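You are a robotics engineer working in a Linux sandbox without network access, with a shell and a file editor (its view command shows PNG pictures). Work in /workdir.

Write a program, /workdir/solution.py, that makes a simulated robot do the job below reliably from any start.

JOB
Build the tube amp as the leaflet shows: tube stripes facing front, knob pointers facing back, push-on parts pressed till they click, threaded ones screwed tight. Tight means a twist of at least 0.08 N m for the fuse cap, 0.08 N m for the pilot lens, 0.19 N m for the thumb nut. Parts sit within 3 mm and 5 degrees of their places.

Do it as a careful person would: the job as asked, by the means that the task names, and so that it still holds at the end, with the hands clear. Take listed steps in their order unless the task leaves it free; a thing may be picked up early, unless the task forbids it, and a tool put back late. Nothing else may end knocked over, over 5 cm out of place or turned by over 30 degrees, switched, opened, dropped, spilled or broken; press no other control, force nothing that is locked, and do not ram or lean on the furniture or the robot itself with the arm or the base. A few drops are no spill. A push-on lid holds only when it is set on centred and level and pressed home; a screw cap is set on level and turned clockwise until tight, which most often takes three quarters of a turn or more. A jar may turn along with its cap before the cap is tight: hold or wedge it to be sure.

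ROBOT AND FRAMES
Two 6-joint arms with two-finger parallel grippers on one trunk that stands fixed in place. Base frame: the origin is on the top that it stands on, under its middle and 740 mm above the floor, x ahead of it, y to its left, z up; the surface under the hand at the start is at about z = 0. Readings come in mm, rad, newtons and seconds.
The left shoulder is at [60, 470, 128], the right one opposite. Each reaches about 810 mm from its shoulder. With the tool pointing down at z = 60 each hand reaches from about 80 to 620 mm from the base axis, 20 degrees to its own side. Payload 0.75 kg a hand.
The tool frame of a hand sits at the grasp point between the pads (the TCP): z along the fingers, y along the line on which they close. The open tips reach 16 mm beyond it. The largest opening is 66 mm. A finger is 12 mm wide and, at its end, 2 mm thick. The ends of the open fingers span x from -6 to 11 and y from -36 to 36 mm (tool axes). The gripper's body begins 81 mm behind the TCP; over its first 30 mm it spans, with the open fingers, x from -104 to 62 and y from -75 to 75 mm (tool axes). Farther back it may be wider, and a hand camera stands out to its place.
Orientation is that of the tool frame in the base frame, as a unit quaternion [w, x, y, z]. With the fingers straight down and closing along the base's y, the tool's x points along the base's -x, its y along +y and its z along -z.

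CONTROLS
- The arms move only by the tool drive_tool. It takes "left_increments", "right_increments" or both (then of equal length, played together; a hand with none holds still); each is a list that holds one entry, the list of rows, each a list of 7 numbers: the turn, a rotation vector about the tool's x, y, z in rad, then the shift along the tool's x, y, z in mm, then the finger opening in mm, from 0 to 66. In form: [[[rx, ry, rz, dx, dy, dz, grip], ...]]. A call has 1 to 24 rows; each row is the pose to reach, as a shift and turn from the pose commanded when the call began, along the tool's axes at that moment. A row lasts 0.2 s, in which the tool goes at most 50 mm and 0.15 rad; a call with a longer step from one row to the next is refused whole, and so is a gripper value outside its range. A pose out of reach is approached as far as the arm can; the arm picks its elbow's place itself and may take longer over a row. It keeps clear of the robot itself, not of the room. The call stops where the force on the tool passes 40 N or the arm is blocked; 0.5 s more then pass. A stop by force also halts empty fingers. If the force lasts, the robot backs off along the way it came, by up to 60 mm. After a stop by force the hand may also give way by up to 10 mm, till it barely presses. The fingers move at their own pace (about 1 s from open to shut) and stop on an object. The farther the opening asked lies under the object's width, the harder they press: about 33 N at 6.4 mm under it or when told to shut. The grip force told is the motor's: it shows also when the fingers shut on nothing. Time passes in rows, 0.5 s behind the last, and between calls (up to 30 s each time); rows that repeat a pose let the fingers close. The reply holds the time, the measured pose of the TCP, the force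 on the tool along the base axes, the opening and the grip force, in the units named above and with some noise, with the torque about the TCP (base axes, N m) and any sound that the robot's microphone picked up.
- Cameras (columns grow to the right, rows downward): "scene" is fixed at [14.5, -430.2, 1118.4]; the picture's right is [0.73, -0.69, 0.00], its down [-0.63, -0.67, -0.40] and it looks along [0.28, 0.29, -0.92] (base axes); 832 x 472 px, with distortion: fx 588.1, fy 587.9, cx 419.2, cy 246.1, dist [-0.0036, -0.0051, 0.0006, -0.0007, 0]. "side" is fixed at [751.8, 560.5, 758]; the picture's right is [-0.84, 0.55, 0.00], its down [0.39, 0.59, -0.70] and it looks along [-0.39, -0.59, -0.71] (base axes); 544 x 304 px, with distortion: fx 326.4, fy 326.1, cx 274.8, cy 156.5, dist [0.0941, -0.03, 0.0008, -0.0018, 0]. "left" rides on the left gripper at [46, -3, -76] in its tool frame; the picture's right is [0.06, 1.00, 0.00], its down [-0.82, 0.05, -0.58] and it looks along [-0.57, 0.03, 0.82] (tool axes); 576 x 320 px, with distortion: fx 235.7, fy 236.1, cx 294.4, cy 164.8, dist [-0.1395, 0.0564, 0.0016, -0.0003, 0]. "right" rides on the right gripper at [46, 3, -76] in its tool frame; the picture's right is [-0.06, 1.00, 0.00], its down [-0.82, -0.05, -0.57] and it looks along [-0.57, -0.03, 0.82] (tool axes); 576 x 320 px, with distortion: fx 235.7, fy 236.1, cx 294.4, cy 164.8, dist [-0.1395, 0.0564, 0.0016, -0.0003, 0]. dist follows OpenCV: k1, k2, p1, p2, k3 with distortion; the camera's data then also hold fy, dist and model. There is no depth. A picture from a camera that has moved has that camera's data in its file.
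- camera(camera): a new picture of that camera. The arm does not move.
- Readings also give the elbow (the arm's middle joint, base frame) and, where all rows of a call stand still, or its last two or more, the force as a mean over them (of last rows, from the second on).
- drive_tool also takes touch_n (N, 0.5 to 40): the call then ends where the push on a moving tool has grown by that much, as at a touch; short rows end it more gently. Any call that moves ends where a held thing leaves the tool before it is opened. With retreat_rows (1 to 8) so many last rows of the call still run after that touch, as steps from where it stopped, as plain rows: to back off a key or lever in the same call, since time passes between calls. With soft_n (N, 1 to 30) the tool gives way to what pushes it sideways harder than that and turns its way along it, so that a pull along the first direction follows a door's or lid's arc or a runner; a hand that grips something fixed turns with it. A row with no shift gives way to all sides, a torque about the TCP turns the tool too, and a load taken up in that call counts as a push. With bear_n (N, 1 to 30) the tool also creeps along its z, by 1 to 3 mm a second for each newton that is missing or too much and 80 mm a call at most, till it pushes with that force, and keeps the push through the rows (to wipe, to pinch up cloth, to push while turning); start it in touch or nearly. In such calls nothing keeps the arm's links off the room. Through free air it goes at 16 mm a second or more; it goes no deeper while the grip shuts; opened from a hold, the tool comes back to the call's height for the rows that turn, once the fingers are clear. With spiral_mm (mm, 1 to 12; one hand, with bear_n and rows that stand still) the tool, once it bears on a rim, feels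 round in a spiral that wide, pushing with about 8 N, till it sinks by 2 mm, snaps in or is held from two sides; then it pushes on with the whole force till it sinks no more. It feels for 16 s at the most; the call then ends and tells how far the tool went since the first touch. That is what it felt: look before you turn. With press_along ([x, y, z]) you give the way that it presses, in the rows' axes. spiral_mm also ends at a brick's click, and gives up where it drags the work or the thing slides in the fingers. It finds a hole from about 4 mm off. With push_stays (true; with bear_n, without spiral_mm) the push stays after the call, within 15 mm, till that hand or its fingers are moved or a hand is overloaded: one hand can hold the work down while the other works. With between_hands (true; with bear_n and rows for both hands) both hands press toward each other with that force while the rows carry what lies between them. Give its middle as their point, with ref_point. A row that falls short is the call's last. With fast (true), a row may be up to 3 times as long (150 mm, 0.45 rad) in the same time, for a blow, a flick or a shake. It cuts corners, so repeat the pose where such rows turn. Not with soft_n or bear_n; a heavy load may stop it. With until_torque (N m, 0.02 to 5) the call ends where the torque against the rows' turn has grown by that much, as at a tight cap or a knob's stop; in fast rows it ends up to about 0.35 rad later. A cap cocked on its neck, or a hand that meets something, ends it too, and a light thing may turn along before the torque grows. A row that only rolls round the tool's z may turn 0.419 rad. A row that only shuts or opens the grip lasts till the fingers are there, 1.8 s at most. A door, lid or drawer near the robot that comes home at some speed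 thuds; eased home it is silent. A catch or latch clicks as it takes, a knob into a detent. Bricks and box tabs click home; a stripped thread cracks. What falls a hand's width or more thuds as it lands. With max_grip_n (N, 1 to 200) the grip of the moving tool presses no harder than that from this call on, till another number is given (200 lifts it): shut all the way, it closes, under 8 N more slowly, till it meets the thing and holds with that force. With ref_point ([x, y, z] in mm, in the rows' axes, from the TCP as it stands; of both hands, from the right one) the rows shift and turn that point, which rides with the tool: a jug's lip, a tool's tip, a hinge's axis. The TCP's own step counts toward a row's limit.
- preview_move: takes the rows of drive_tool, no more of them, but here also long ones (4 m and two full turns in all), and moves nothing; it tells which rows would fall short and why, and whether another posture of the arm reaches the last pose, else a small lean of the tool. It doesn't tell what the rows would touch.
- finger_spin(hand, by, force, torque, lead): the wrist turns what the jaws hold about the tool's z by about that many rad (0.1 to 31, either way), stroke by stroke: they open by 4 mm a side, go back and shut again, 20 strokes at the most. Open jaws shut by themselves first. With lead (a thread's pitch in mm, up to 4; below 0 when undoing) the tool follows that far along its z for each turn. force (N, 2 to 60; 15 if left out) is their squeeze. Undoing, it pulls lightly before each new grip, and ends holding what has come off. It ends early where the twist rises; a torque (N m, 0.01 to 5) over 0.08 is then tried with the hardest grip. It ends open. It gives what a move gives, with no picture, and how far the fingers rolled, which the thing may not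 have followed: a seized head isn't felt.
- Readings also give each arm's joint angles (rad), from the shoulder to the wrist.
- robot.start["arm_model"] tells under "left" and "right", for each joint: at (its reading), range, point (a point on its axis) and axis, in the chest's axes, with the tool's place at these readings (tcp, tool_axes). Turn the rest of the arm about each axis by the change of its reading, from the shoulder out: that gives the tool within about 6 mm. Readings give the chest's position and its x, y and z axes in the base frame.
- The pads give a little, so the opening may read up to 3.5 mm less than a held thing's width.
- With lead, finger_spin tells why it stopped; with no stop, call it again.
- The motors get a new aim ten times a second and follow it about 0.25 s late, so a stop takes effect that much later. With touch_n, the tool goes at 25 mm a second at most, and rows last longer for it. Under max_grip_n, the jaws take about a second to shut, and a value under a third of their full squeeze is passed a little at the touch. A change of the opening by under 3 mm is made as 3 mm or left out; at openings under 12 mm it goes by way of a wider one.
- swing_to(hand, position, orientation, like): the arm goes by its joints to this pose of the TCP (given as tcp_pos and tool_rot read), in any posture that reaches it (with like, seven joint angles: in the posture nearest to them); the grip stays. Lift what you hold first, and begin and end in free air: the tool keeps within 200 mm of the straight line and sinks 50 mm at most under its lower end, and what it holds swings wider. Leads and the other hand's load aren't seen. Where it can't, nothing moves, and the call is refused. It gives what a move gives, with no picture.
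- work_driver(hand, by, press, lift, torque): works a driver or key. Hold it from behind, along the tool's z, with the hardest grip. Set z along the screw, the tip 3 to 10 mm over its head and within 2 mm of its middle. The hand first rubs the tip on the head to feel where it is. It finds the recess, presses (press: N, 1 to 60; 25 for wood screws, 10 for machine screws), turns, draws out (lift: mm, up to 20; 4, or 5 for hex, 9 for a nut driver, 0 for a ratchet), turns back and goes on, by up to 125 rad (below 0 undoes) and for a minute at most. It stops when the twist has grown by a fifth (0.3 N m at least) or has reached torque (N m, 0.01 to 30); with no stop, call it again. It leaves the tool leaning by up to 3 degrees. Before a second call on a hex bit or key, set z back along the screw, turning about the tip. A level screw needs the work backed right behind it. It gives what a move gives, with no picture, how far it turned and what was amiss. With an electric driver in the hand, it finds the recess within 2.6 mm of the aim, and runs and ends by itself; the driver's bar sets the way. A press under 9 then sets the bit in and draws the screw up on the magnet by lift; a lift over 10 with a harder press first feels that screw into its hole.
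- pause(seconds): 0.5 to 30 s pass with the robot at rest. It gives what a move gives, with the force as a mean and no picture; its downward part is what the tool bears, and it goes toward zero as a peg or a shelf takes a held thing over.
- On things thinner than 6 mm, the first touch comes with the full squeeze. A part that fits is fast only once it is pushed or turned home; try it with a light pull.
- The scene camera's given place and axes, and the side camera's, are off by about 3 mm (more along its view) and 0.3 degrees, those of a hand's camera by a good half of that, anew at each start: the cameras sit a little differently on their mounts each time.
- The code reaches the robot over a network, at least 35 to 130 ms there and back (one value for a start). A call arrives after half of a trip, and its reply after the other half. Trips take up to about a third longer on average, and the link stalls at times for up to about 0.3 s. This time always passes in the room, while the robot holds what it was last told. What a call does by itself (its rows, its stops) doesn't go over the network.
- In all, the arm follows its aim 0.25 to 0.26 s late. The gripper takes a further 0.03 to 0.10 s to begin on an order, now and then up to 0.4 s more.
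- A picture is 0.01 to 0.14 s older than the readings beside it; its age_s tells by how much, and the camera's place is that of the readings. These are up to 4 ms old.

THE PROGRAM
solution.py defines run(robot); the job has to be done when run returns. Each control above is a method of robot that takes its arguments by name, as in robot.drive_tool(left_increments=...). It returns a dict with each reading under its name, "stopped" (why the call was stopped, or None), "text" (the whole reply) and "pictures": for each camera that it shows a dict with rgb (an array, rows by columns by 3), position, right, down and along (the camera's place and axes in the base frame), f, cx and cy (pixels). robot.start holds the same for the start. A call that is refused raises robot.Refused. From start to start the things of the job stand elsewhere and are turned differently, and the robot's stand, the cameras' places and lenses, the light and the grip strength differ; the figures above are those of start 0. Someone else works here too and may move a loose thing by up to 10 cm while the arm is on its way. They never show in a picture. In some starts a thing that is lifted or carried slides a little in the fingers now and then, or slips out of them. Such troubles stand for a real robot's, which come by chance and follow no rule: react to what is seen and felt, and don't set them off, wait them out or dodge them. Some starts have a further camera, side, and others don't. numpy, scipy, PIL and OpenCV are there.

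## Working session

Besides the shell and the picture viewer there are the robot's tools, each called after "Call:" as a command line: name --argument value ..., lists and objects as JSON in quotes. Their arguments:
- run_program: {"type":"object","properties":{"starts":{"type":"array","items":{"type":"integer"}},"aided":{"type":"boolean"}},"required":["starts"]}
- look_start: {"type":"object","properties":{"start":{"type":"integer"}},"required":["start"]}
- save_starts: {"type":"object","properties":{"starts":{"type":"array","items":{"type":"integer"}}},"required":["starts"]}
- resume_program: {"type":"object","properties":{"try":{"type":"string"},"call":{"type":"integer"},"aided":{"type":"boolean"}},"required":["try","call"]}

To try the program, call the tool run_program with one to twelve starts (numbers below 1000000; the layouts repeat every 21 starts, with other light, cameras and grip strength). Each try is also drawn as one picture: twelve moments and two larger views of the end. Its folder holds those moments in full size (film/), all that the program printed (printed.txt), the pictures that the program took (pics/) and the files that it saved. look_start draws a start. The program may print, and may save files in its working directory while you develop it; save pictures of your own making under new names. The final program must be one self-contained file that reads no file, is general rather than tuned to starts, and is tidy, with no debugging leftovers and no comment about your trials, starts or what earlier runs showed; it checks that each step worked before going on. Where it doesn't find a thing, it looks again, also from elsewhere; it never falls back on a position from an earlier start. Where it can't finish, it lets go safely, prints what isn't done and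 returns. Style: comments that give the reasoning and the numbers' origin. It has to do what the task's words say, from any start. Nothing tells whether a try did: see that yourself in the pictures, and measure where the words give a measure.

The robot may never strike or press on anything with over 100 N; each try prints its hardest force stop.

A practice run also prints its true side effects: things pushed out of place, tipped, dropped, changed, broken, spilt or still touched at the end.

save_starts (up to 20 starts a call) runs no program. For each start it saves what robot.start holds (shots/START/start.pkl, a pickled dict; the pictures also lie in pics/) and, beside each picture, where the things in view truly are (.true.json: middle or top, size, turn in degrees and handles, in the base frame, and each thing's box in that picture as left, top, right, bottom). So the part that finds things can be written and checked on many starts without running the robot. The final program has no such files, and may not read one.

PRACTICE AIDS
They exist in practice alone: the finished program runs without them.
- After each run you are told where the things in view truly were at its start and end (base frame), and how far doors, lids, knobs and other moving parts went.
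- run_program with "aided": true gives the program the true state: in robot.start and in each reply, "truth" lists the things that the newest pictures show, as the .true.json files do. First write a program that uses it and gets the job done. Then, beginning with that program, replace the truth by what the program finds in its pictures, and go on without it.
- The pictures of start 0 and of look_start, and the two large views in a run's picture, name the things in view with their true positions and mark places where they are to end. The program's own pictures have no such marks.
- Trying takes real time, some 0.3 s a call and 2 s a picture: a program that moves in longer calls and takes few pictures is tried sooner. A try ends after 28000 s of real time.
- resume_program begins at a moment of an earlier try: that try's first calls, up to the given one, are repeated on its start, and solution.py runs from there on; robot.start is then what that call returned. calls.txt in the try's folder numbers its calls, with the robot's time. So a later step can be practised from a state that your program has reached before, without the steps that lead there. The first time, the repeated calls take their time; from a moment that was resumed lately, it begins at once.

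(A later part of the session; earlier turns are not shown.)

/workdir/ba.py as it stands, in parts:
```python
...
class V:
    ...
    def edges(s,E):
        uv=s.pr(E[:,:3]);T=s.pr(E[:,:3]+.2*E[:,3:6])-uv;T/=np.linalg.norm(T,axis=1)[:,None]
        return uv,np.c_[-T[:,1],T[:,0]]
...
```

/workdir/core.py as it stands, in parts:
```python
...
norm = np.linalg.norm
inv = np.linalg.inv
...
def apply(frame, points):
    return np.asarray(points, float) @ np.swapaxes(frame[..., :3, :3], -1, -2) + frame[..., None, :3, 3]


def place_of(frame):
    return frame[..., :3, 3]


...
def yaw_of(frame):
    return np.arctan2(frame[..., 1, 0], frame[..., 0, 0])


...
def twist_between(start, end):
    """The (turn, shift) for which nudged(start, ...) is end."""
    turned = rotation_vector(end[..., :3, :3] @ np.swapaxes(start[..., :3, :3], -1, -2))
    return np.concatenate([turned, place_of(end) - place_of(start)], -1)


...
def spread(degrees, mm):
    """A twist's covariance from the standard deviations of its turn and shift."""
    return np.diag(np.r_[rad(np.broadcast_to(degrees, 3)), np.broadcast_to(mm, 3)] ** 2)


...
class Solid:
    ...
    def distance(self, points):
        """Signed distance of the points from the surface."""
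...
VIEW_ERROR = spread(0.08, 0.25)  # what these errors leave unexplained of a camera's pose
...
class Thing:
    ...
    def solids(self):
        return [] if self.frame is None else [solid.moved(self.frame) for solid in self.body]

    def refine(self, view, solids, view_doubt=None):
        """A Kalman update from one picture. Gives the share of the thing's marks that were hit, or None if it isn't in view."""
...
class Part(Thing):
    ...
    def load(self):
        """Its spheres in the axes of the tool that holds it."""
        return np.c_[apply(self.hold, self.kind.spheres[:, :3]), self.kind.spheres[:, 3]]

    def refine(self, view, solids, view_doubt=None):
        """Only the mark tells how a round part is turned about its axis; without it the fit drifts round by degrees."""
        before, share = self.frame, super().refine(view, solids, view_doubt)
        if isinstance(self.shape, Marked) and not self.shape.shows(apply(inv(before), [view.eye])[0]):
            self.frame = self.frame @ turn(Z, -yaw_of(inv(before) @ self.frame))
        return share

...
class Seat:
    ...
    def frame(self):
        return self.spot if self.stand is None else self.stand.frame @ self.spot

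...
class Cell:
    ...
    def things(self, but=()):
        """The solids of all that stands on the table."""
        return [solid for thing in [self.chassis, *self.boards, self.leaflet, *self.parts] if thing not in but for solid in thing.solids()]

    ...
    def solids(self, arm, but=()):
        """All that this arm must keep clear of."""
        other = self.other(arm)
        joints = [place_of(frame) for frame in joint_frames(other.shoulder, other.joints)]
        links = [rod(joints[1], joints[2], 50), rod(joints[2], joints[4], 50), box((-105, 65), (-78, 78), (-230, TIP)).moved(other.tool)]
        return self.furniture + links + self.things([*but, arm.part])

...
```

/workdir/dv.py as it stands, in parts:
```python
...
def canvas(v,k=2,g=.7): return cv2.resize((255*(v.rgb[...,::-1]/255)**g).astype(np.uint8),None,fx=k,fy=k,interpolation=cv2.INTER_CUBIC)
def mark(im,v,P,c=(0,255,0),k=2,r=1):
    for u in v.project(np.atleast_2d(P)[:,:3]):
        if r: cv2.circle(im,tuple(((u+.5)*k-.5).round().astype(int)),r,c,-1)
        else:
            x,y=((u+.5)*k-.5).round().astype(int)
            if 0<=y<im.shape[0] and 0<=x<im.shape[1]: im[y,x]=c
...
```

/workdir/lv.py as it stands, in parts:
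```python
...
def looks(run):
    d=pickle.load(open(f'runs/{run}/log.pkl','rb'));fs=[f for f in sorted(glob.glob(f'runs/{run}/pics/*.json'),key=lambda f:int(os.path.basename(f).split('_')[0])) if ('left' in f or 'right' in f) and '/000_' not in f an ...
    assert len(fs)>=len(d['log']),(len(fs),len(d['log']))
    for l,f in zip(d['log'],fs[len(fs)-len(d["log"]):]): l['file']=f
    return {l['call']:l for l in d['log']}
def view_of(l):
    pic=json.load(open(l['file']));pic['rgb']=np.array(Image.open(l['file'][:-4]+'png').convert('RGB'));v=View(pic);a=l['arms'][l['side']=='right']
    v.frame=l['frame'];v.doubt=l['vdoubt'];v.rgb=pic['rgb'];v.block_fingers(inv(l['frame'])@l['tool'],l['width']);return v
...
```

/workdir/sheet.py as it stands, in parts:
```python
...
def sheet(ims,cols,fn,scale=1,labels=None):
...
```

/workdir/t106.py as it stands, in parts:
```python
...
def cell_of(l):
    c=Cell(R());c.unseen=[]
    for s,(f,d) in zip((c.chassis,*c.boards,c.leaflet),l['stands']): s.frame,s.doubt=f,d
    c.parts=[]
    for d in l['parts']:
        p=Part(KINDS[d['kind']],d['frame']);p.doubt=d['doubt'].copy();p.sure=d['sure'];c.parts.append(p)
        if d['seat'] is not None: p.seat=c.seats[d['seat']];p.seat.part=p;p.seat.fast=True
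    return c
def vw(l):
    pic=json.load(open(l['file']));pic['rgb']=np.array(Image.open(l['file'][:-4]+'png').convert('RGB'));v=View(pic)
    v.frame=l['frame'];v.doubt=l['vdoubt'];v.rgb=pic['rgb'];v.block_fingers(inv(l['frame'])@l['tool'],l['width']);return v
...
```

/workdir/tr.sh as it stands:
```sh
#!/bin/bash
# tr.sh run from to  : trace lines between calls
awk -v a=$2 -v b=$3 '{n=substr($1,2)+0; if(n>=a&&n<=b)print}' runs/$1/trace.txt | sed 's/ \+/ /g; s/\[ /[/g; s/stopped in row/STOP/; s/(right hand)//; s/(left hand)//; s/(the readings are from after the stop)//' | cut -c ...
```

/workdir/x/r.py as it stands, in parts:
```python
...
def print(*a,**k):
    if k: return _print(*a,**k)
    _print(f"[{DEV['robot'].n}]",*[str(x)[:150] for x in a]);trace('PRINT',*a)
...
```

```bash
cd /workdir && ./tr.sh 045_start228 198 352 170 | grep -v -E "travel|look [lr]|MATCH" | cut -c1-170 | head -150
```

```text
[198] EXAMINE guard v2 [159, 68, 100]
[198] INSPECT guard@[352. -463. 28.] ax[0. -0. 100.] TRUE-est [-2.8 -0.6 -0.3] tilt 0/0 yaw -0
[198] PLAN fuse cap right cost 3.9 tilt 45/45 at [-1.7 0.4 29.8] to seat stroke 1.7
[203] SIGHT True 0.77 moved [1.5 0.4 -0.1 -0.4 1.3 0.4] 
[204] r grip>move_to 1 t515 p[287.9 38.1 50.5] w34.0 F[1.7 0.4 3.7] Tz-0.04/0.18 
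[205] r grip>move_to 4 t516 p[288.3 40. 28.2] w34.0 F[1.8 -0.6 3. ] Tz-0.03/0.15 
[206] r grip>set_fingers 1 t517 p[288.5 39.6 27.6] w23.0 F[1.3 -2.3 4.7] Tz-0.02/0.14 
[207] r pick>move_to 4 t518 p[289.3 39.3 46.5] w23.0 F[-0.9 1.7 -6.5] Tz-0.02/-0.15 
[210] SIGHT True 0.98 moved [11.2 -0.4 0.1 0.8 7.6 -1.1] 
[211] r lower>move_to 3 t529 p[-146.1 -81.4 124. ] w23.0 F[-3.8 -10.2 -1.2] Tz0.02/-0.04 
[212] SIGHT True 0.90 moved [0.6 -0.2 -0. 0.2 0.3 -0.2] 
[213] r creep>move_to 3 t531 p[-146.2 -82.8 120.2] w23.0 F[0.7 1.1 3.9] Tz-0.04/0.09 
[214] r creep>move_to 3 t532 p[-145.9 -82.6 118.6] w23.0 F[-0.8 -3.2 2.3] Tz-0.02/-0.02 
[215] r creep>move_to 3 t533 p[-147.8 -83.5 117.1] w23.0 F[0.9 1.1 4.6] Tz0.01/0.06 
[216] r creep>move_to 3 t534 p[-146.6 -81.9 114.4] w23.0 F[-1.3 -1.1 3.7] Tz0.01/0.03 
[217] r creep>move_to 3 t535 p[-147. -82.4 114.3] w23.0 F[-1.3 -4.7 3.4] Tz-0.03/0.06 
[218] r creep>move_to 3 t536 p[-147.6 -82.9 114.1] w23.0 F[1.2 1.2 6.9] Tz-0.00/0.05 
[219] r sink>feel_for_hole 2 {'bear_n': 8, 'spiral_mm': 1.5, 'press_along': [-0.56, 0.0, 0.83]} t554 p[-147.3 -82.8 113.6] w23.0 F[-3.6 -10.5 10.6] Tz0.02/-0.06 the right
[220] r set_in>relax 1 t554 p[-147.6 -82.9 113.6] w23.0 F[0. -1.7 6.2] Tz-0.04/0.01 
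[221] r set_in>move_to 6 t556 p[-146.1 -83.2 116.7] w23.0 F[-1.3 -3.8 -4.1] Tz0.01/-0.07 
[222] SIGHT True 0.90 moved [0.3 -0.1 -0. 0.2 0.5 -0. ] 
[223] r lower>move_to 4 t558 p[-146.2 -83.3 123.6] w23.0 F[-2. -2.6 -4.7] Tz0.03/-0.08 
[224] SIGHT True 0.98 moved [0.5 -0.2 -0. 0.1 0.2 -0. ] 
[225] r creep>move_to 3 t559 p[-147.9 -82.5 120.2] w23.0 F[-3.3 -6.5 0.2] Tz-0.03/0.08 
[226] r creep>move_to 3 t560 p[-146.3 -83. 117.7] w23.0 F[1.5 1.4 1.7] Tz0.01/0.05 
[227] r creep>move_to 3 t562 p[-147.4 -83. 115.6] w23.0 F[1.5 3.7 2.4] Tz0.01/0.03 
[228] r creep>move_to 3 t563 p[-146.4 -83.1 113.6] w23.0 F[0.1 2.7 7.5] Tz-0.04/0.07 
[229] r creep>move_to 3 t564 p[-146.5 -83.1 113.6] w23.0 F[-2.2 -2.7 5.3] Tz-0.06/0.08 
[230] r creep>move_to 2 t565 p[-146.7 -83. 113.6] w23.0 F[-4.1 -9.2 4.2] Tz-0.03/0.03 
[231] r sink>feel_for_hole 2 {'bear_n': 8, 'spiral_mm': 2, 'press_along': [-0.55, 0.0, 0.83]} t582 p[-150.4 -82.1 111.2] w23.0 F[1. 5.6 9.7] Tz-0.01/-0.09 the right tool 
[232] r set_in>relax 1 t583 p[-150.2 -81.9 111.2] w23.0 F[3.4 12.3 9.4] Tz-0.04/0.11 
[233] r set_in>move_to 6 t584 p[-145.3 -81.8 114.2] w23.0 F[0.1 0.2 -6.2] Tz0.02/-0.03 
[234] SIGHT True 0.95 moved [-0.1 0.5 0. -0.5 0.3 0.7] 
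[235] r lower>move_to 5 t586 p[-145.4 -81.8 122.3] w23.0 F[0. 0.4 -6.1] Tz0.03/-0.05 
[236] SIGHT True 0.88 moved [0.1 0.2 0. -0.3 0. 0.1] 
[237] r creep>move_to 3 t588 p[-146.4 -83.3 119.9] w23.0 F[4.4 10.1 -0.2] Tz-0.00/0.08 
[238] r creep>move_to 3 t589 p[-145.7 -82.4 118.3] w23.0 F[-2.3 -2.2 -0.2] Tz0.03/-0.09 
[239] r creep>move_to 3 t590 p[-147.2 -81.5 121.2] w23.0 F[-5.6 -9.3 -0.8] Tz-0.03/-0.01 
[240] r creep>move_to 3 t591 p[-146.6 -83. 120.5] w23.0 F[-1.8 -8. -0.9] Tz0.06/-0.05 
[241] r creep>move_to 3 t593 p[-145.4 -82.9 117.8] w23.0 F[1.1 2.1 3.9] Tz0.03/0.03 
[242] r creep>move_to 3 t594 p[-146.9 -82.5 115.4] w23.0 F[-2.2 -8.5 -0.8] Tz0.00/0.06 
[243] r creep>move_to 3 t595 p[-147.1 -83.6 114.6] w23.0 F[2. 3.8 3.4] Tz0.01/0.06 
[244] r creep>move_to 3 t596 p[-146.4 -82.4 112.1] w23.0 F[0.4 2.9 2.4] Tz-0.02/0.06 
[245] r lower>move_to 6 t598 p[-149.7 -82.1 111. ] w23.0 F[1.7 1.7 13.8] Tz0.01/0.04 
[246] r set_in>lower 10 t600 p[-150.2 -82.3 110.9] w23.0 F[0.8 3.7 27.3] Tz0.08/0.00 
[247] r set_in>relax 4 t602 p[-150.2 -82.3 110.9] w23.0 F[0.8 2.2 7.8] Tz-0.06/0.02 
[248] r set_in>move_to 6 t604 p[-147.4 -82.9 114.6] w23.0 F[-0.4 -2. -4.9] Tz0.05/-0.09 
[249] SIGHT True 0.93 moved [-1.8 0.3 -0.1 0.2 -3.5 7.9] 
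[250] r lower>move_to 3 t605 p[-148.9 -82.6 112.8] w23.0 F[3.8 11.5 -1. ] Tz-0.03/0.07 
[251] SIGHT True 1.00 moved [-0.3 0.1 -0. 0.2 -0.7 2.8] 
[252] r creep>move_to 3 t607 p[-148.8 -82.8 111. ] w23.0 F[4. 10.3 0.5] Tz-0.04/0.07 
[253] r creep>move_to 3 t608 p[-148.9 -82.6 111.1] w23.0 F[1.1 3.6 5.4] Tz0.01/0.04 
[254] r creep>move_to 3 t609 p[-149. -82.6 111.1] w23.0 F[-0.2 -5.3 1.2] Tz0.05/-0.05 
[255] r creep>move_to 3 t610 p[-148.7 -83.2 111.1] w23.0 F[-3.5 -9.8 -0.5] Tz0.02/-0.08 
[256] r creep>move_to 3 t611 p[-149.1 -83.1 110.9] w23.0 F[0.3 -1.1 6.5] Tz-0.03/0.09 
[257] r creep>move_to 2 t612 p[-149.6 -82.9 110.8] w23.0 F[1.4 1.1 9.3] Tz0.01/0.05 
[258] r creep>move_to 3 t613 p[-150.2 -82.8 110.5] w23.0 F[-1. -2.6 7.7] Tz-0.00/-0.08 
[259] r creep>move_to 3 t614 p[-149.9 -82.8 110.5] w23.0 F[-1.7 -2.8 6.5] Tz0.03/-0.07 
[260] r creep>move_to 3 t616 p[-149.7 -83.2 110.6] w23.0 F[-1.5 -3.7 5.5] Tz0.00/-0.06 
[261] r creep>move_to 3 t617 p[-149.8 -82.9 110.6] w23.0 F[0.2 2.5 12.8] Tz-0.02/0.10 
[262] r creep>move_to 3 t618 p[-149.8 -83. 110.6] w23.0 F[-0.1 -0.2 12.5] Tz0.07/-0.02 
[263] r creep>move_to 3 t619 p[-149.8 -82.9 110.6] w23.0 F[1. 3.9 15.4] Tz-0.02/0.06 
[264] r sink>feel_for_hole 2 {'bear_n': 8, 'spiral_mm': 3, 'press_along': [-0.58, -0.01, 0.82]} t628 p[-142.3 -80.8 95. ] w23.0 F[-0.8 0.5 0.1] Tz0.01/-0.02 the right too
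[265] r set_in>relax 1 t629 p[-141.7 -79.8 95.1] w23.0 F[-1.3 -2.5 -3.5] Tz0.02/0.00 
[266] r set_in>move_to 8 t631 p[-143.1 -79. 124.4] w23.0 F[-0.7 1.6 -5.9] Tz0.03/-0.08 
[267] SIGHT True 0.88 moved [-0.4 0.1 -0. 0.2 -0.3 1.7] 
[267] SET_IN TROUBLE the fuse cap does not go into its place
[267] FILL TROUBLE the fuse cap does not go into its place
[267] PRINT Trouble: the fuse cap does not go into its place.
[268] r empty_hands>relax 1 t632 p[-143.7 -78.6 125.3] w23.0 F[2.6 4.7 -1.1] Tz-0.03/0.00 
[271] SIGHT True 0.88 moved [0.5 0.3 0. -0. 0.5 -0.7] 
[272] r lower>move_to 4 t641 p[266.3 129.5 63.4] w23.0 F[-9.5 -0.6 0.3] Tz-0.04/-0.07 
[273] SIGHT True 0.95 moved [0.3 0.1 0. 0. 0.2 -0.6] 
[274] r creep>move_to 3 t642 p[264.8 132.1 60.4] w23.0 F[-5.1 -1.9 0.9] Tz-0.03/0.10 
[275] r creep>move_to 3 t644 p[265.7 132.3 58.1] w23.0 F[12.2 -0.7 0.7] Tz0.02/0.12 
[276] r creep>move_to 3 t645 p[265.5 131.1 57.3] w23.0 F[2.1 -2.9 3.9] Tz-0.01/-0.06 
[277] r creep>move_to 3 t646 p[265.3 130.9 57.2] w23.0 F[-3. -4.2 5.7] Tz-0.02/0.01 
[278] r sink>feel_for_hole 2 {'bear_n': 8, 'spiral_mm': 1.5, 'press_along': [-0.57, -0.01, 0.82]} t664 p[265.2 132.7 48.8] w23.0 F[-3.1 -0.5 11.5] Tz0.03/-0.11 the right 
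[279] r lower>move_to 5 t666 p[265.5 133.2 48. ] w23.0 F[-0.3 -4.8 25.1] Tz-0.07/0.23 
[280] r set_in>lower 6 t667 p[266.9 134.8 44. ] w23.0 F[-1.5 -6.9 31.6] Tz0.01/0.19 
[281] r set_in>relax 2 t668 p[267. 134.7 43.8] w23.0 F[2.4 -4.1 18.9] Tz0.01/0.26 
[282] r set_in>move_to 8 t670 p[268.3 132.7 52.8] w23.0 F[-0.7 0.2 -5.8] Tz-0.02/-0.11 
[283] SIGHT True 0.90 moved [2.8 1.3 -0. -1.9 3.3 -5.9] 
[284] r lower>move_to 8 t673 p[262.4 128.2 70.3] w23.0 F[-0.6 0.1 -5.8] Tz0.00/-0.12 
[285] SIGHT True 0.88 moved [0.3 0.1 -0. -0.4 0.4 -2.3] 
[286] r creep>move_to 3 t675 p[262.2 127.5 66. ] w23.0 F[4.5 -0.3 1. ] Tz-0.00/0.12 
[287] r creep>move_to 3 t676 p[263.1 128.5 66.7] w23.0 F[-8.5 0.1 -1. ] Tz0.09/-0.16 
[288] r creep>move_to 3 t677 p[262.9 128.5 65.8] w23.0 F[1.9 -0.5 2.2] Tz0.03/0.06 
[289] r creep>move_to 3 t678 p[262.9 127.5 64.3] w23.0 F[1.1 0.8 2.9] Tz0.02/0.10 
[290] r creep>move_to 3 t679 p[261.7 128.3 63.6] w23.0 F[-12. -1.4 4.6] Tz0.04/-0.02 
[291] r creep>move_to 3 t680 p[261.6 128.5 63.4] w23.0 F[4.3 -1.7 14.8] Tz0.05/0.17 
[292] r sink>feel_for_hole 2 {'bear_n': 8, 'spiral_mm': 2, 'press_along': [-0.54, -0.01, 0.84]} t697 p[261.8 128.3 63.4] w23.0 F[-10. -2.6 11.2] Tz0.05/-0.12 the right to
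[293] r set_in>relax 1 t698 p[261.6 128.4 63.5] w23.0 F[-7.6 -2.3 5.7] Tz0.07/0.07 
[294] r set_in>move_to 5 t700 p[262.3 130.5 68.9] w23.0 F[-0.6 0.1 -4.2] Tz-0.04/-0.10 
[295] SIGHT True 0.88 moved [-0.9 -0.3 0. -0.1 -0.5 -1.7] 
[296] r lower>move_to 3 t701 p[263.1 129.5 72.3] w23.0 F[3.4 0.9 -4.9] Tz0.06/-0.15 
[297] SIGHT True 0.85 moved [-0.4 -0.4 -0. 0.2 -0.2 -0.5] 
[298] r creep>move_to 3 t703 p[262.9 127.8 69. ] w23.0 F[2.7 -0.4 1.9] Tz-0.03/0.12 
[299] r creep>move_to 3 t704 p[262.4 129.8 69.2] w23.0 F[-5.2 -0.2 1.1] Tz-0.02/0.08 
[300] r creep>move_to 3 t705 p[263.2 129.2 67.7] w23.0 F[1.3 -0.2 2.5] Tz0.04/-0.03 
[301] r creep>move_to 3 t706 p[263. 127.9 66. ] w23.0 F[-0.7 -0.4 3.1] Tz0.03/0.05 
[302] r creep>move_to 3 t707 p[263.1 128. 63.9] w23.0 F[-0.4 0.4 2.9] Tz0.01/0.10 
[303] r creep>move_to 3 t708 p[262.9 128.2 63.5] w23.0 F[-1.5 -3.4 8.9] Tz0.04/0.12 
[304] r creep>move_to 3 t710 p[262.7 128.4 63.5] w23.0 F[-3.1 -3.5 12.5] Tz0.03/0.18 
[305] r sink>feel_for_hole 2 {'bear_n': 8, 'spiral_mm': 3, 'press_along': [-0.53, -0.0, 0.85]} t726 p[264.1 125.4 63.3] w23.0 F[15.3 2.2 10. ] Tz-0.12/0.13 the right tool
[306] r set_in>relax 1 t727 p[264.2 125.1 63.4] w23.0 F[11.1 2.7 5.4] Tz-0.06/-0.04 
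[307] r set_in>move_to 5 t729 p[268.1 120.8 72.5] w23.0 F[-0.8 0. -6.3] Tz-0.05/-0.07 
[308] SIGHT True 0.90 moved [-1.9 -0.6 -0. 0.2 -1. -0.5] 
[309] r lower>move_to 5 t730 p[262.3 126.5 76.7] w23.0 F[-9.4 -2.2 -0.4] Tz-0.01/-0.09 
[310] SIGHT True 0.90 moved [0. -0.3 -0. 0.1 0.2 -0.6] 
[311] r creep>move_to 4 t732 p[262.2 127.3 72.7] w23.0 F[-8.6 -2.1 0.5] Tz0.04/0.03 
[312] r creep>move_to 3 t734 p[263.1 127.4 70.1] w23.0 F[0.7 -0.4 3.7] Tz-0.03/0.15 
[313] r creep>move_to 2 t734 p[264.3 127.2 67.7] w23.0 F[1.1 -0.6 4.3] Tz0.01/0.06 
[314] r creep>move_to 3 t736 p[263.2 126. 65.9] w23.0 F[1.5 -1.3 2.9] Tz0.01/0.12 
[315] r creep>move_to 3 t737 p[263.3 126.6 63.4] w23.0 F[-7.7 -0.9 1.6] Tz0.06/-0.16 
[316] r creep>move_to 3 t738 p[263.3 126.8 63.3] w23.0 F[-1.1 -1.5 9.2] Tz0.06/0.12 
[317] r creep>move_to 3 t739 p[263.1 127. 63.3] w23.0 F[-4.7 -1.9 10.7] Tz0.09/0.09 
[318] r sink>feel_for_hole 2 {'bear_n': 8, 'spiral_mm': 3, 'press_along': [-0.54, -0.0, 0.84]} t750 p[275.4 124.8 44.6] w23.0 F[-0.5 -0.9 1.1] Tz-0.02/-0.09 the right too
[319] r set_in>relax 1 t750 p[275.3 124.8 44.7] w23.0 F[-0.7 -1. -3.2] Tz0.01/0.01 
[320] r set_in>move_to 10 t753 p[275.9 126.4 83.2] w23.0 F[0.4 0.7 -5.2] Tz0.02/-0.14 
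[321] SIGHT True 0.88 moved [-1.2 -0.3 -0. 0.1 -0.8 -0.1] 
[321] SET_IN TROUBLE the fuse cap does not go into its place
[321] PRINT Trouble: the fuse cap does not go into its place.
[322] r empty_hands>relax 1 t754 p[276.2 126.5 83.5] w23.0 F[6.7 -0.3 -0.9] Tz0.01/-0.02 
[324] SIGHT True 0.78 moved [0.3 0.2 -0. -0.3 0.1 0.5] 
[325] r lower>move_to 5 t760 p[262.6 119.6 74.8] w23.0 F[0.8 -0.3 4.3] Tz-0.04/0.14 
[326] SIGHT True 0.88 moved [0.2 0.3 -0. -0.1 0.1 0. ] 
[327] r creep>move_to 3 t762 p[261. 119. 70.5] w23.0 F[-4.8 -1.4 1.9] Tz-0.00/0.00 
[328] r creep>move_to 3 t763 p[260.1 117.8 68. ] w23.0 F[1.1 -0.5 4.2] Tz-0.02/0.11 
[329] r creep>move_to 3 t764 p[261.5 118.6 66. ] w23.0 F[-0.5 -1.1 3.5] Tz0.02/0.11 
[330] r creep>move_to 3 t765 p[261. 118.5 63.7] w23.0 F[0.7 -0.4 3.5] Tz-0.04/0.03 
[331] r creep>move_to 3 t766 p[259.5 118.4 63.2] w23.0 F[-4.2 -1.7 7.9] Tz0.02/0.11 
[332] r creep>move_to 3 t768 p[259.8 119.7 63.3] w23.0 F[-3.8 -1.3 12.4] Tz0.03/0.17 
[333] r sink>feel_for_hole 2 {'bear_n': 8, 'spiral_mm': 1.5, 'press_along': [-0.56, -0.01, 0.83]} t784 p[259.8 119.8 62.2] w23.0 F[-1.8 2.1 11.6] Tz0.04/-0.16 the right t
[334] r set_in>relax 1 t785 p[259.7 119.7 62.3] w23.0 F[1.6 2.2 6.4] Tz0.01/-0.09 
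[335] r set_in>move_to 6 t787 p[262.7 117. 70.9] w23.0 F[-0.3 0.9 -6.9] Tz0.05/-0.16 
[336] SIGHT True 0.74 moved [1.2 -0.9 0.1 2. 1.8 -4.2] 
[337] r lower>move_to 4 t789 p[262.6 116.9 77.9] w23.0 F[0.9 -0.5 -6.5] Tz0.02/-0.10 
[338] SIGHT True 0.80 moved [0.3 -0.6 -0.1 0.6 0.3 -1.8] 
[339] r creep>move_to 3 t790 p[261.6 116.7 75.8] w23.0 F[-6.7 -0.7 1.6] Tz-0.05/0.15 
[340] r creep>move_to 3 t791 p[261.5 118.9 73.4] w23.0 F[0. 0.7 4.2] Tz-0.03/0.13 
[341] r creep>move_to 3 t792 p[261.6 118.1 71.1] w23.0 F[2.1 -1.3 4.2] Tz-0.01/0.13 
[342] r creep>move_to 3 t794 p[261.2 117.6 69.5] w23.0 F[-0.4 0.4 3.5] Tz-0.01/0.12 
[343] r creep>move_to 3 t795 p[262.1 116.9 67.1] w23.0 F[1.1 -1.8 4. ] Tz0.04/0.08 
[344] r creep>move_to 3 t796 p[261.3 117.2 65. ] w23.0 F[0.8 -1. 4. ] Tz-0.00/0.10 
[345] r lower>move_to 6 t798 p[262.9 118.8 53. ] w23.0 F[-0.1 -1.6 6.4] Tz-0.04/0.14 
[346] r set_in>lower 6 t799 p[262.8 115.7 45.8] w23.0 F[0.8 -4.2 11.2] Tz-0.01/0.12 
[346] SET_IN rel[-2.3 -1.3 -3.8] tilt0.7 yaw60
[347] r open_and_rise>set_fingers 1 t802 p[263.2 115.4 45.7] w34.0 F[-2.4 -0.2 -0.8] Tz-0.01/-0.10 
[348] r open_and_rise>move_to 4 t803 p[262.6 114. 65.2] w34.0 F[0.5 0. -6.7] Tz0.02/-0.09 
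```

```bash
cd /workdir && ./tr.sh 045_start226 1098 1160 190 | grep -v -E "look [lr]|MATCH" | head -70; echo; ./tr.sh 045_start224 190 220 190 | grep -v -E "look [lr]|MATCH" | head -40
```

```text
[1098] r lower>move_to 3 t2384 p[1.6 2.1 200.2] w45.1 F[5.8 12.2 5.1] Tz0.02/-0.02 
[1099] SIGHT True 0.80 moved [0. -0. -0. 0. -0.2 0.1] TRUE-est [-0.3 -1.2 1.2] tilt 1/0 yaw -0
[1100] r creep>move_to 3 t2386 p[0.9 0.4 194.9] w45.1 F[5.5 12.3 3.3] Tz0.02/-0.02 
[1101] r creep>move_to 3 t2387 p[1. -0.1 192.5] w45.1 F[5.5 12.4 3.4] Tz0.05/-0.05 
[1102] r creep>move_to 3 t2388 p[0.5 0.6 191.6] w45.1 F[6. 11.1 4.1] Tz-0.05/0.05 
[1103] r creep>move_to 3 t2389 p[1. 0.5 189.3] w45.1 F[3.5 8.9 1.9] Tz0.03/-0.03 
[1104] r creep>move_to 3 t2391 p[1.6 1.4 186.4] w45.1 F[5.9 12.3 4.1] Tz0.02/-0.02 
[1105] r lower>move_to 6 t2392 p[0.7 1.7 174.4] w45.1 F[6.4 10.3 3.9] Tz-0.03/0.03 
[1106] r set_in>lower 6 t2394 p[0.2 1.2 171.9] w45.1 F[2.1 6.9 9.1] Tz0.15/-0.15 
[1106] SET_IN rel[-0.8 0.4 -0.5] tilt0.5 yaw-0
[1107] r open_and_rise>set_fingers 1 t2396 p[0.4 1.6 171.8] w56.2 F[1.9 3.8 2.4] Tz-0.01/0.01 
[1108] r open_and_rise>move_to 4 t2397 p[-0.7 0.6 196. ] w56.2 F[-5.3 -10.4 -6.1] Tz-0.02/0.02 
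[1109] SIGHT True 0.73 moved [0. -0. 0.1 -0.2 0. -1. ] rel[-0.3 0. -0.9] tilt0.2 yaw-0 TRUE-est [-0.6 -1. 0.9] tilt 0/0 yaw -1
[1109] CHECK_SEATED -0.9 rel[-0.3 0. -0.9] tilt0.2 yaw-0 TRUE-est [-0.6 -1. 0.9] tilt 0/0 yaw -1
[1109] SEAT 17 thumb nut
[1110] r look_from_best>travel 20 t2404 p[-4.2 -195.4 154.5] w56.2 F[8.8 7.6 2.1] Tz-0.00/0.06 
[1111] r look_from_best>travel 13 t2407 p[-81.6 -284.7 60.1] w56.2 F[1.3 1.1 4.8] Tz-0.01/0.08 
[1113] r look_from_best>travel 20 t2412 p[-107.1 -273.5 57. ] w56.2 F[5.2 5.7 -1.1] Tz0.05/-0.09 
[1114] r look_from_best>travel 4 t2413 p[-109. -268.8 50.8] w56.2 F[4.4 5.5 -1. ] Tz0.03/-0.07 
[1115] EXAMINE thumb nut v2 [151, 19, 100]
[1115] INSPECT thumb nut@[195. -341. 9.] ax[-0. -0. 100.] 
[1115] PLAN thumb nut right cost 0.5 tilt 0/0 at [-0. -0. 13.5] to seat stroke 5.4
[1116] r grip>travel 10 t2417 p[-111.9 -280.1 44.4] w35.1 F[5.4 7.6 -0.4] Tz-0.00/0.00 
[1117] SIGHT True 0.90 moved [-0.3 0.3 -0. -0.2 -0.1 0.4] 
[1118] r grip>move_to 1 t2419 p[-111.9 -280.8 36.8] w35.1 F[-0.6 2.9 5.3] Tz-0.02/0.02 
[1119] r grip>move_to 3 t2420 p[-112.8 -280.7 24. ] w35.6 F[-4.1 -5.1 34. ] Tz0.20/-0.20 
[1120] r grip>settle 2 t2421 p[-112.6 -280.7 24.1] w35.4 F[0.1 0.4 7.4] Tz0.06/-0.06 STOP 2 : the force on the tool passed its limit at 44 N 
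[1120] FILL TROUBLE the right arm was stopped: STOP 2 : the force on the tool passed its limit at 44 N ; the commanded pose is now the measured one
[1120] PRINT Trouble: the right arm was stopped: STOP 2 : the force on the tool passed its limit at 44 N ; the commanded pose is now the measured one.
[1121] r park>travel 15 t2424 p[-137.1 -496.2 299.8] w35.1 F[2.5 0.4 -5.8] Tz-0.01/0.01 
[1122] SEAT 17 thumb nut
[1123] r look_from_best>travel 20 t2431 p[-80.1 -261.1 57.1] w35.1 F[1.6 0.2 3.2] Tz0.02/-0.09 
[1125] r look_from_best>travel 17 t2435 p[-108.1 -308.9 66.5] w35.1 F[8.4 1.2 1.4] Tz-0.04/0.14 
[1126] EXAMINE thumb nut v2 [154, 16, 100]
[1126] INSPECT thumb nut@[195. -341. 8.] ax[0. 0. 100.] 
[1126] PLAN thumb nut right cost 0.6 tilt 0/0 at [0. -0. 13.5] to seat stroke 5.4
[1127] r grip>travel 14 t2440 p[-115.3 -276.7 43.6] w35.1 F[0.9 -0.6 5.3] Tz0.07/-0.07 
[1128] SIGHT True 0.77 moved [1.3 1.3 0.1 0.5 -0.4 1.5] 
[1129] r grip>move_to 1 t2441 p[-115.5 -278.8 37.8] w35.1 F[0.6 0.2 5.4] Tz0.05/-0.05 
[1130] r grip>move_to 4 t2443 p[-115. -279.3 24. ] w33.5 F[-8.4 -4.9 36.9] Tz-0.01/0.01 
[1131] r grip>settle 2 t2444 p[-114. -278.9 24. ] w35.1 F[-1.3 -0.4 5.6] Tz0.06/-0.06 STOP 2 : the force on the tool passed its limit at 42 N 
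[1131] FILL TROUBLE the right arm was stopped: STOP 2 : the force on the tool passed its limit at 42 N ; the commanded pose is now the measured one
[1131] PRINT Trouble: the right arm was stopped: STOP 2 : the force on the tool passed its limit at 42 N ; the commanded pose is now the measured one.
[1132] r park>travel 20 t2448 p[-72.2 -440.5 224.6] w35.1 F[1.5 0.2 -5.9] Tz-0.04/0.04 
[1133] r park>travel 10 t2451 p[-136.7 -498. 302.5] w35.1 F[1. 0. -7.8] Tz-0.07/0.07 
[1134] SEAT 17 thumb nut
[1135] r look_from_best>travel 18 t2457 p[-117. -255.8 46.4] w35.1 F[1.3 2. 4.7] Tz-0.02/-0.08 
[1137] r look_from_best>travel 13 t2461 p[-60.1 -292.8 54. ] w35.1 F[-9.2 -2.8 1.7] Tz0.06/-0.02 
[1138] EXAMINE thumb nut v2 [151, 16, 100]
[1138] INSPECT thumb nut@[195. -341. 9.] ax[-0. 0. 100.] 
[1138] PLAN thumb nut right cost 0.6 tilt 0/0 at [0. 0. 13.5] to seat stroke 5.2
[1139] r grip>travel 17 t2466 p[-115.1 -281.9 46.3] w35.1 F[7.1 4.9 -1.1] Tz-0.03/0.03 
[1140] SIGHT True 0.87 moved [-2.8 -0.6 0. 1. 0.1 1.3] 
[1141] r grip>move_to 1 t2467 p[-115.8 -284.5 38.7] w35.1 F[0.7 0.3 4.4] Tz0.04/-0.05 
[1142] r grip>move_to 4 t2469 p[-112.8 -283.2 24.2] w34.8 F[-0.3 -0.8 5.7] Tz0.04/-0.04 STOP 4 : the force on the tool passed its limit at 43 N 
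[1142] FILL TROUBLE the right arm was stopped: STOP 4 : the force on the tool passed its limit at 43 N ; the commanded pose is now the measured one
[1142] PRINT Trouble: the right arm was stopped: STOP 4 : the force on the tool passed its limit at 43 N ; the commanded pose is now the measured one.
[1143] r park>travel 17 t2473 p[-139.6 -496.8 302.7] w35.1 F[1.3 0.4 -6.5] Tz0.05/-0.05 
[1144] SEAT 17 thumb nut
[1145] r look_from_best>travel 20 t2480 p[-36.7 -385.7 170.4] w35.1 F[1.6 -0.2 4.7] Tz0.01/-0.05 
[1146] r look_from_best>travel 19 t2484 p[-104. -258.4 50.3] w35.1 F[2.5 2.6 5.2] Tz0.01/-0.10 
[1148] r look_from_best>travel 14 t2488 p[-82.1 -299.9 62.2] w35.1 F[4.9 2.6 2.9] Tz-0.04/0.13 
[1149] EXAMINE thumb nut v2 [157, 16, 100]
[1149] INSPECT thumb nut@[195. -341. 9.] ax[0. 0. 100.] 
[1149] PLAN thumb nut right cost 0.6 tilt 0/0 at [0. 0. 13.5] to seat stroke 5.4
[1150] r grip>travel 11 t2492 p[-115.9 -279.3 46.9] w35.1 F[6.6 5.5 -0.5] Tz0.03/-0.03 
[1151] SIGHT True 0.85 moved [0.9 1.1 -0.1 0. 0.3 -0.2] 
[1152] r grip>move_to 1 t2493 p[-116.8 -280.8 36.4] w35.1 F[0.2 0.4 6.3] Tz-0.04/0.04 
[1153] r grip>move_to 3 t2495 p[-117. -281.8 19.9] w35.1 F[1.6 -0.9 5.8] Tz0.02/-0.02 
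[1154] r grip>set_fingers 1 t2496 p[-117.3 -282.2 19.5] w25.7 F[2.8 2. 10.6] Tz0.01/-0.01 

[190] l look_from_best>travel 9 t500 p[263.9 -67.2 60.7] w66.0 F[-2.6 21. -1.2] Tz-0.01/0.10 
[192] l look_from_best>travel 20 t505 p[208.6 -91.9 160.5] w66.0 F[-0.6 -12.9 0.3] Tz-0.06/0.19 
[193] l look_from_best>travel 18 t509 p[305.6 -148.8 63.7] w66.0 F[1.1 -2.7 4. ] Tz-0.05/-0.16 
[194] EXAMINE fuse cap v2 [132, 13, 100]
[194] INSPECT fuse cap@[73. 52. 12.] ax[-85. 53. 0.] 
[194] PLAN fuse cap left cost 5.2 tilt 18/15 at [-2.2 -0.9 27.4] to [80. 280. 12.1] stroke 0.0
[195] l grip>travel 20 t517 p[257.1 -126. 44.1] w34.0 F[-1.4 10.6 -1.3] Tz0.05/-0.03 
[196] l grip>travel 6 t518 p[280.1 -101.1 49.5] w34.0 F[-1.9 11.9 -0.4] Tz0.05/0.04 
[197] SIGHT True 0.77 moved [0.4 0.6 -0.3 -0.9 0.9 -1. ] 
[198] l grip>move_to 1 t520 p[280. -100.7 49.6] w34.0 F[-2.5 9. -0.2] Tz0.05/0.02 left hand out of reach, approached as far as the arm can: row 1 (row 1: the arm would meet the robot's body;
[198] FILL TROUBLE the left arm was stopped: a pose is out of reach
[198] PRINT Trouble: the left arm was stopped: a pose is out of reach.
[199] l park>travel 20 t525 p[4.6 -381.6 231.7] w34.0 F[9.5 -2.6 3.8] Tz-0.03/0.08 
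[200] l park>travel 16 t529 p[140.4 -602.7 300.2] w34.0 F[5. 2.2 5.6] Tz-0.01/0.02 
[201] SEAT 0 fuse cap
[202] l look_from_best>travel 20 t535 p[13.2 -532.4 233.2] w34.0 F[0.1 0.3 5.2] Tz-0.07/0.13 
[203] l look_from_best>travel 20 t540 p[-1.8 -320.2 181. ] w34.0 F[0. 0.8 3.5] Tz-0.02/0.12 
[204] l look_from_best>travel 20 t544 p[221.3 -138.3 118.7] w34.0 F[0.4 -0.9 5.2] Tz-0.04/0.19 
[205] l look_from_best>travel 7 t546 p[300.9 -131.8 56.2] w34.0 F[-0.3 -1.5 4.6] Tz-0.06/0.22 
[207] l look_from_best>travel 20 t551 p[227.9 -111.9 188.3] w34.0 F[0.3 10.1 -3.4] Tz0.07/-0.17 
[208] l look_from_best>travel 20 t556 p[256.6 -80.7 201.5] w34.0 F[-3.9 18.8 -6.6] Tz-0.03/0.10 
[209] l look_from_best>travel 6 t558 p[255.1 -71. 66. ] w34.0 F[0. -3.5 4.2] Tz-0.00/-0.06 
[210] EXAMINE fuse cap v2 [142, 23, 100]
[210] INSPECT fuse cap@[73. 52. 12.] ax[-85. 53. -0.] 
[210] PLAN fuse cap left cost 5.5 tilt 18/15 at [-2.3 -0.6 27.4] to [94. 99.8 12.1] stroke 0.0
[211] l grip>travel 20 t565 p[327.2 -219.7 397.1] w34.0 F[0.2 -0.9 6.2] Tz0.04/-0.19 
[212] l grip>travel 20 t570 p[277.8 -99.2 49.1] w34.0 F[2.8 -13.1 -1.2] Tz-0.02/-0.06 
[213] l grip>travel 1 t571 p[278.3 -99.3 49. ] w34.0 F[2.5 -12.2 -1.5] Tz-0.00/-0.10 
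[214] SIGHT True 0.68 moved [0.4 0.5 -0.7 0.2 0.4 0.1] 
[215] l grip>move_to 1 t572 p[278.4 -99.4 46.9] w34.0 F[1.6 -8.9 1.9] Tz0.02/-0.11 
[216] l grip>move_to 5 t573 p[278.3 -99.1 46. ] w34.0 F[0.4 -6.4 3.2] Tz0.02/-0.12 left hand out of reach, approached as far as the arm can: row 1 (row 1: the arm would meet the robot's body
[216] FILL TROUBLE the left arm was stopped: a pose is out of reach
[216] PRINT Trouble: the left arm was stopped: a pose is out of reach.
[217] l park>travel 20 t578 p[3.6 -488.1 283.8] w34.0 F[6.7 -0.4 2.1] Tz-0.03/0.07 
[218] l park>travel 11 t580 p[141.9 -606.3 300.1] w34.0 F[5.9 3. 7.1] Tz0.02/-0.04 
[219] SEAT 0 fuse cap
[220] l look_from_best>travel 20 t586 p[5.7 -357.3 226.2] w34.0 F[-7.8 3.6 -3.3] Tz-0.01/-0.08 
```

```bash
cd /workdir && cat > t118.py <<'EOF'
from t106 import *
run=sys.argv[1];L=looks(run);ims=[]
for cc in sys.argv[2:]:
    l=L[int(cc)];v=view_of(l);im=canvas(v,2);c=cell_of(l)
    for b in c.boards:
        mark(im,v,apply(b.frame,b.shape.edges[:,:3]),(0,255,0),2,1);f=b.frame;b.doubt=b.doubt+spread((0,0,.5),(1.5,1.5,0));s=b.refine(v,c.things([b]),VIEW_ERROR);print(cc,s,twist_between(f,b.frame)*[57,57,57,1,1,1])
    ims.append(im)
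sheet(ims,2,'v/a.png',.7,sys.argv[2:])
EOF
python3 t118.py 045_start226 1112 1115 1117 1128
```

```text
1112 None [0. 0. 0. 0. 0. 0.]
1112 None [0. 0. 0. 0. 0. 0.]
1115 None [0. 0. 0. 0. 0. 0.]
1115 0.6422764227642277 [-0.    0.   -0.36 -5.68 -2.93 -0.04]
1117 None [0. 0. 0. 0. 0. 0.]
1117 0.9574468085106383 [-0.    0.   -0.2  -6.91 -5.68 -0.05]
1128 None [0. 0. 0. 0. 0. 0.]
1128 None [0. 0. 0. 0. 0. 0.]
```

View /workdir/v/a.png

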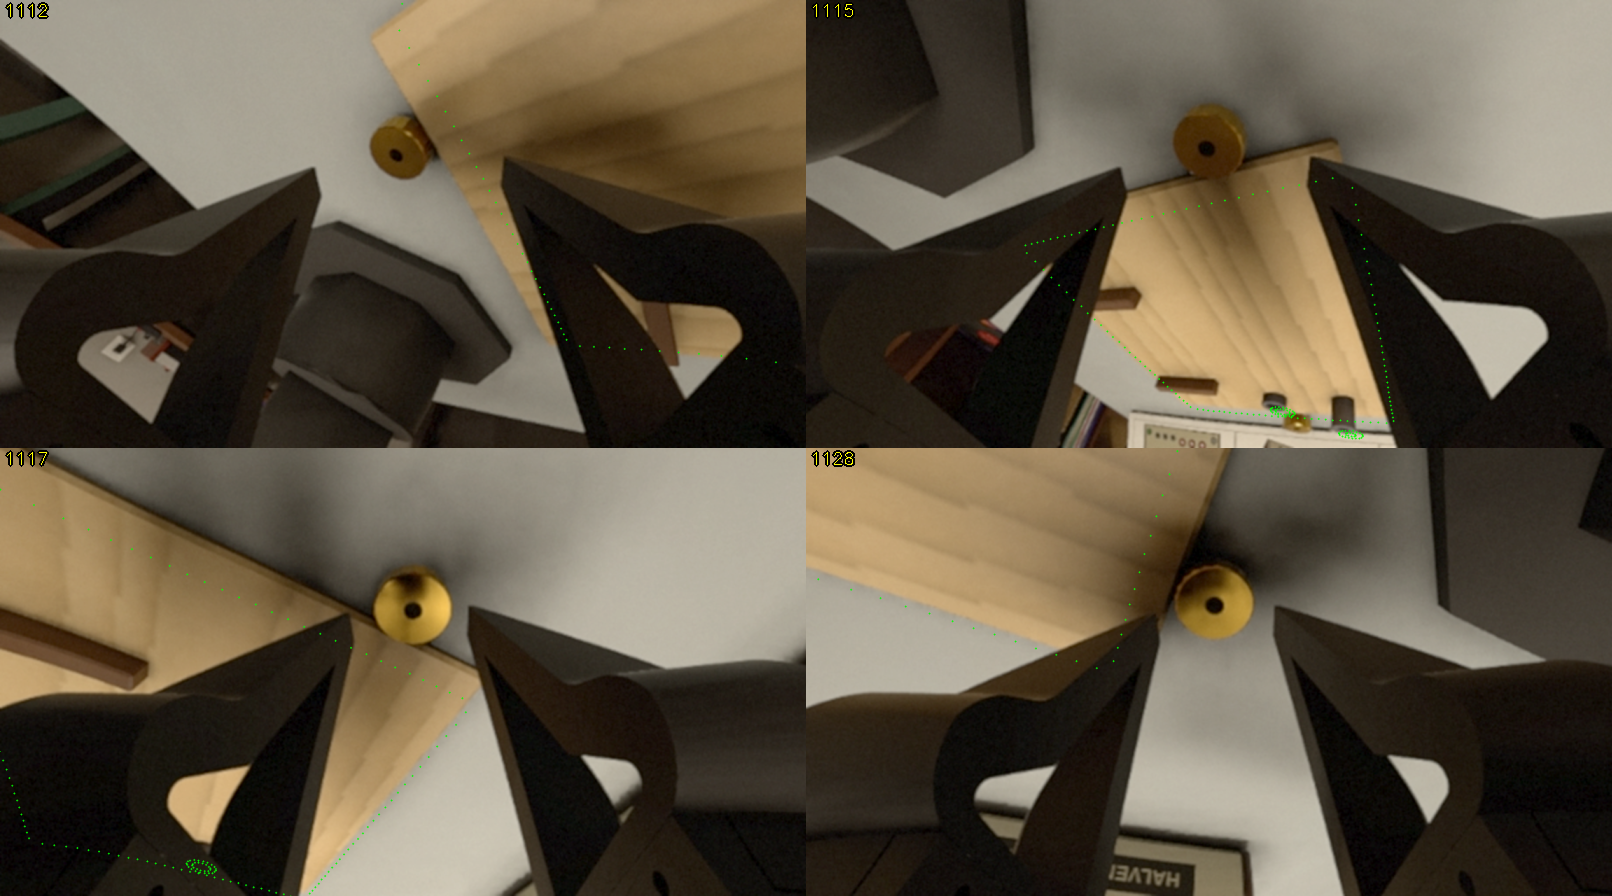

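```bash
cd /workdir && cat > t119.py <<'EOF'
from t106 import *
D=pickle.load(open('/tmp/insp.pkl','rb'));out=[];t=time.time();n=0
for run,call,name,at,ls in D[int(sys.argv[1])::2]:
    c=cell_of(ls[-1]);V=[vw(l) for l in ls]
    for i,b in enumerate(c.boards):
        f=b.frame;sh=[]
        for v in V:
            if norm(v.eye-place_of(b.frame))<350:
                b.doubt=b.doubt+spread((0,0,.5),(1.5,1.5,0));sh.append(b.refine(v,c.things([b])));n+=1
        if sh and b.solids()[0].distance(at)<40:
            d=apply(b.frame@inv(f),[at])[0]-at;out.append((round(norm(d[:2]),1),round(np.degrees(yaw_of(b.frame@inv(f))),1),run[2:3]+'_'+run[-3:],call,i,np.round([s or 0 for s in sh],2).tolist()))
out.sort(key=lambda o:-o[0]);print(len(out),np.percentile([o[0] for o in out],[25,50,75,90,95]),(time.time()-t)/n)
for o in out[:16]: print(*o)
EOF
(python3 t119.py 0 > /tmp/c1.txt & python3 t119.py 1 > /tmp/n1.txt; wait); cat /tmp/c1.txt /tmp/n1.txt
```

```text
200 [0.8  1.3  2.   3.32 5.4 ] 0.11742252175525952
12.1 -0.5 5_226 1275 1 [0.83, 0.72]
11.3 -0.4 5_226 410 1 [0.96, 0.89]
10.7 -1.7 0_180 955 0 [0.55, 1.0]
10.6 -0.2 5_226 1115 1 [0.0, 0.81]
9.2 -0.1 0_178 337 1 [0.83, 0.5]
8.4 -1.4 0_180 789 0 [0.93, 0.69]
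7.4 -0.2 5_226 1138 1 [0.77, 0.0]
7.0 -0.3 0_192 627 0 [0.9, 0.91]
6.9 -0.0 0_181 847 0 [0.82, 0.93, 0.84]
5.4 -0.6 0_181 813 0 [0.9, 0.96, 0.91, 0.91]
5.4 -0.5 0_192 739 0 [0.89, 1.0]
4.9 -0.4 5_226 698 0 [0.77, 0.87]
4.8 -0.4 0_192 566 0 [0.81, 0.88]
4.7 -1.4 5_222 718 0 [0.47, 0.67]
4.5 0.1 3_209 702 0 [0.71, 0.78]
4.4 -0.4 0_192 949 1 [1.0, 0.95]
194 [0.8  1.3  2.1  4.01 6.55] 0.11602112762629986
17.0 -3.7 5_222 1059 0 [0.0, 0.69, 0.82, 0.92]
15.7 -1.7 0_180 908 0 [0.0, 0.57, 0.0, 0.78]
11.7 0.5 0_180 754 0 [0.51, 0.62]
11.0 -0.3 5_226 373 1 [0.68, 0.73]
11.0 -0.5 5_226 444 1 [0.97, 0.88]
10.5 -0.2 5_226 1149 1 [0.86, 1.0]
10.3 0.3 0_178 332 1 [0.59, 1.0]
9.4 -0.1 5_226 1126 1 [0.0, 0.96]
9.2 -0.4 0_180 821 0 [0.63, 0.79]
7.2 -1.6 5_222 680 0 [0.4, 0.58]
6.2 -0.5 0_192 713 0 [0.87, 0.97, 0.96, 0.87]
5.7 -0.5 0_192 665 0 [0.0, 0.97, 0.88, 0.97]
5.4 -0.2 0_180 173 1 [0.95, 0.84]
5.4 -0.1 3_193 386 1 [0.75, 0.0]
5.2 -0.6 0_181 826 0 [0.76, 0.93]
5.2 -0.5 0_192 597 0 [0.9, 0.9]
```

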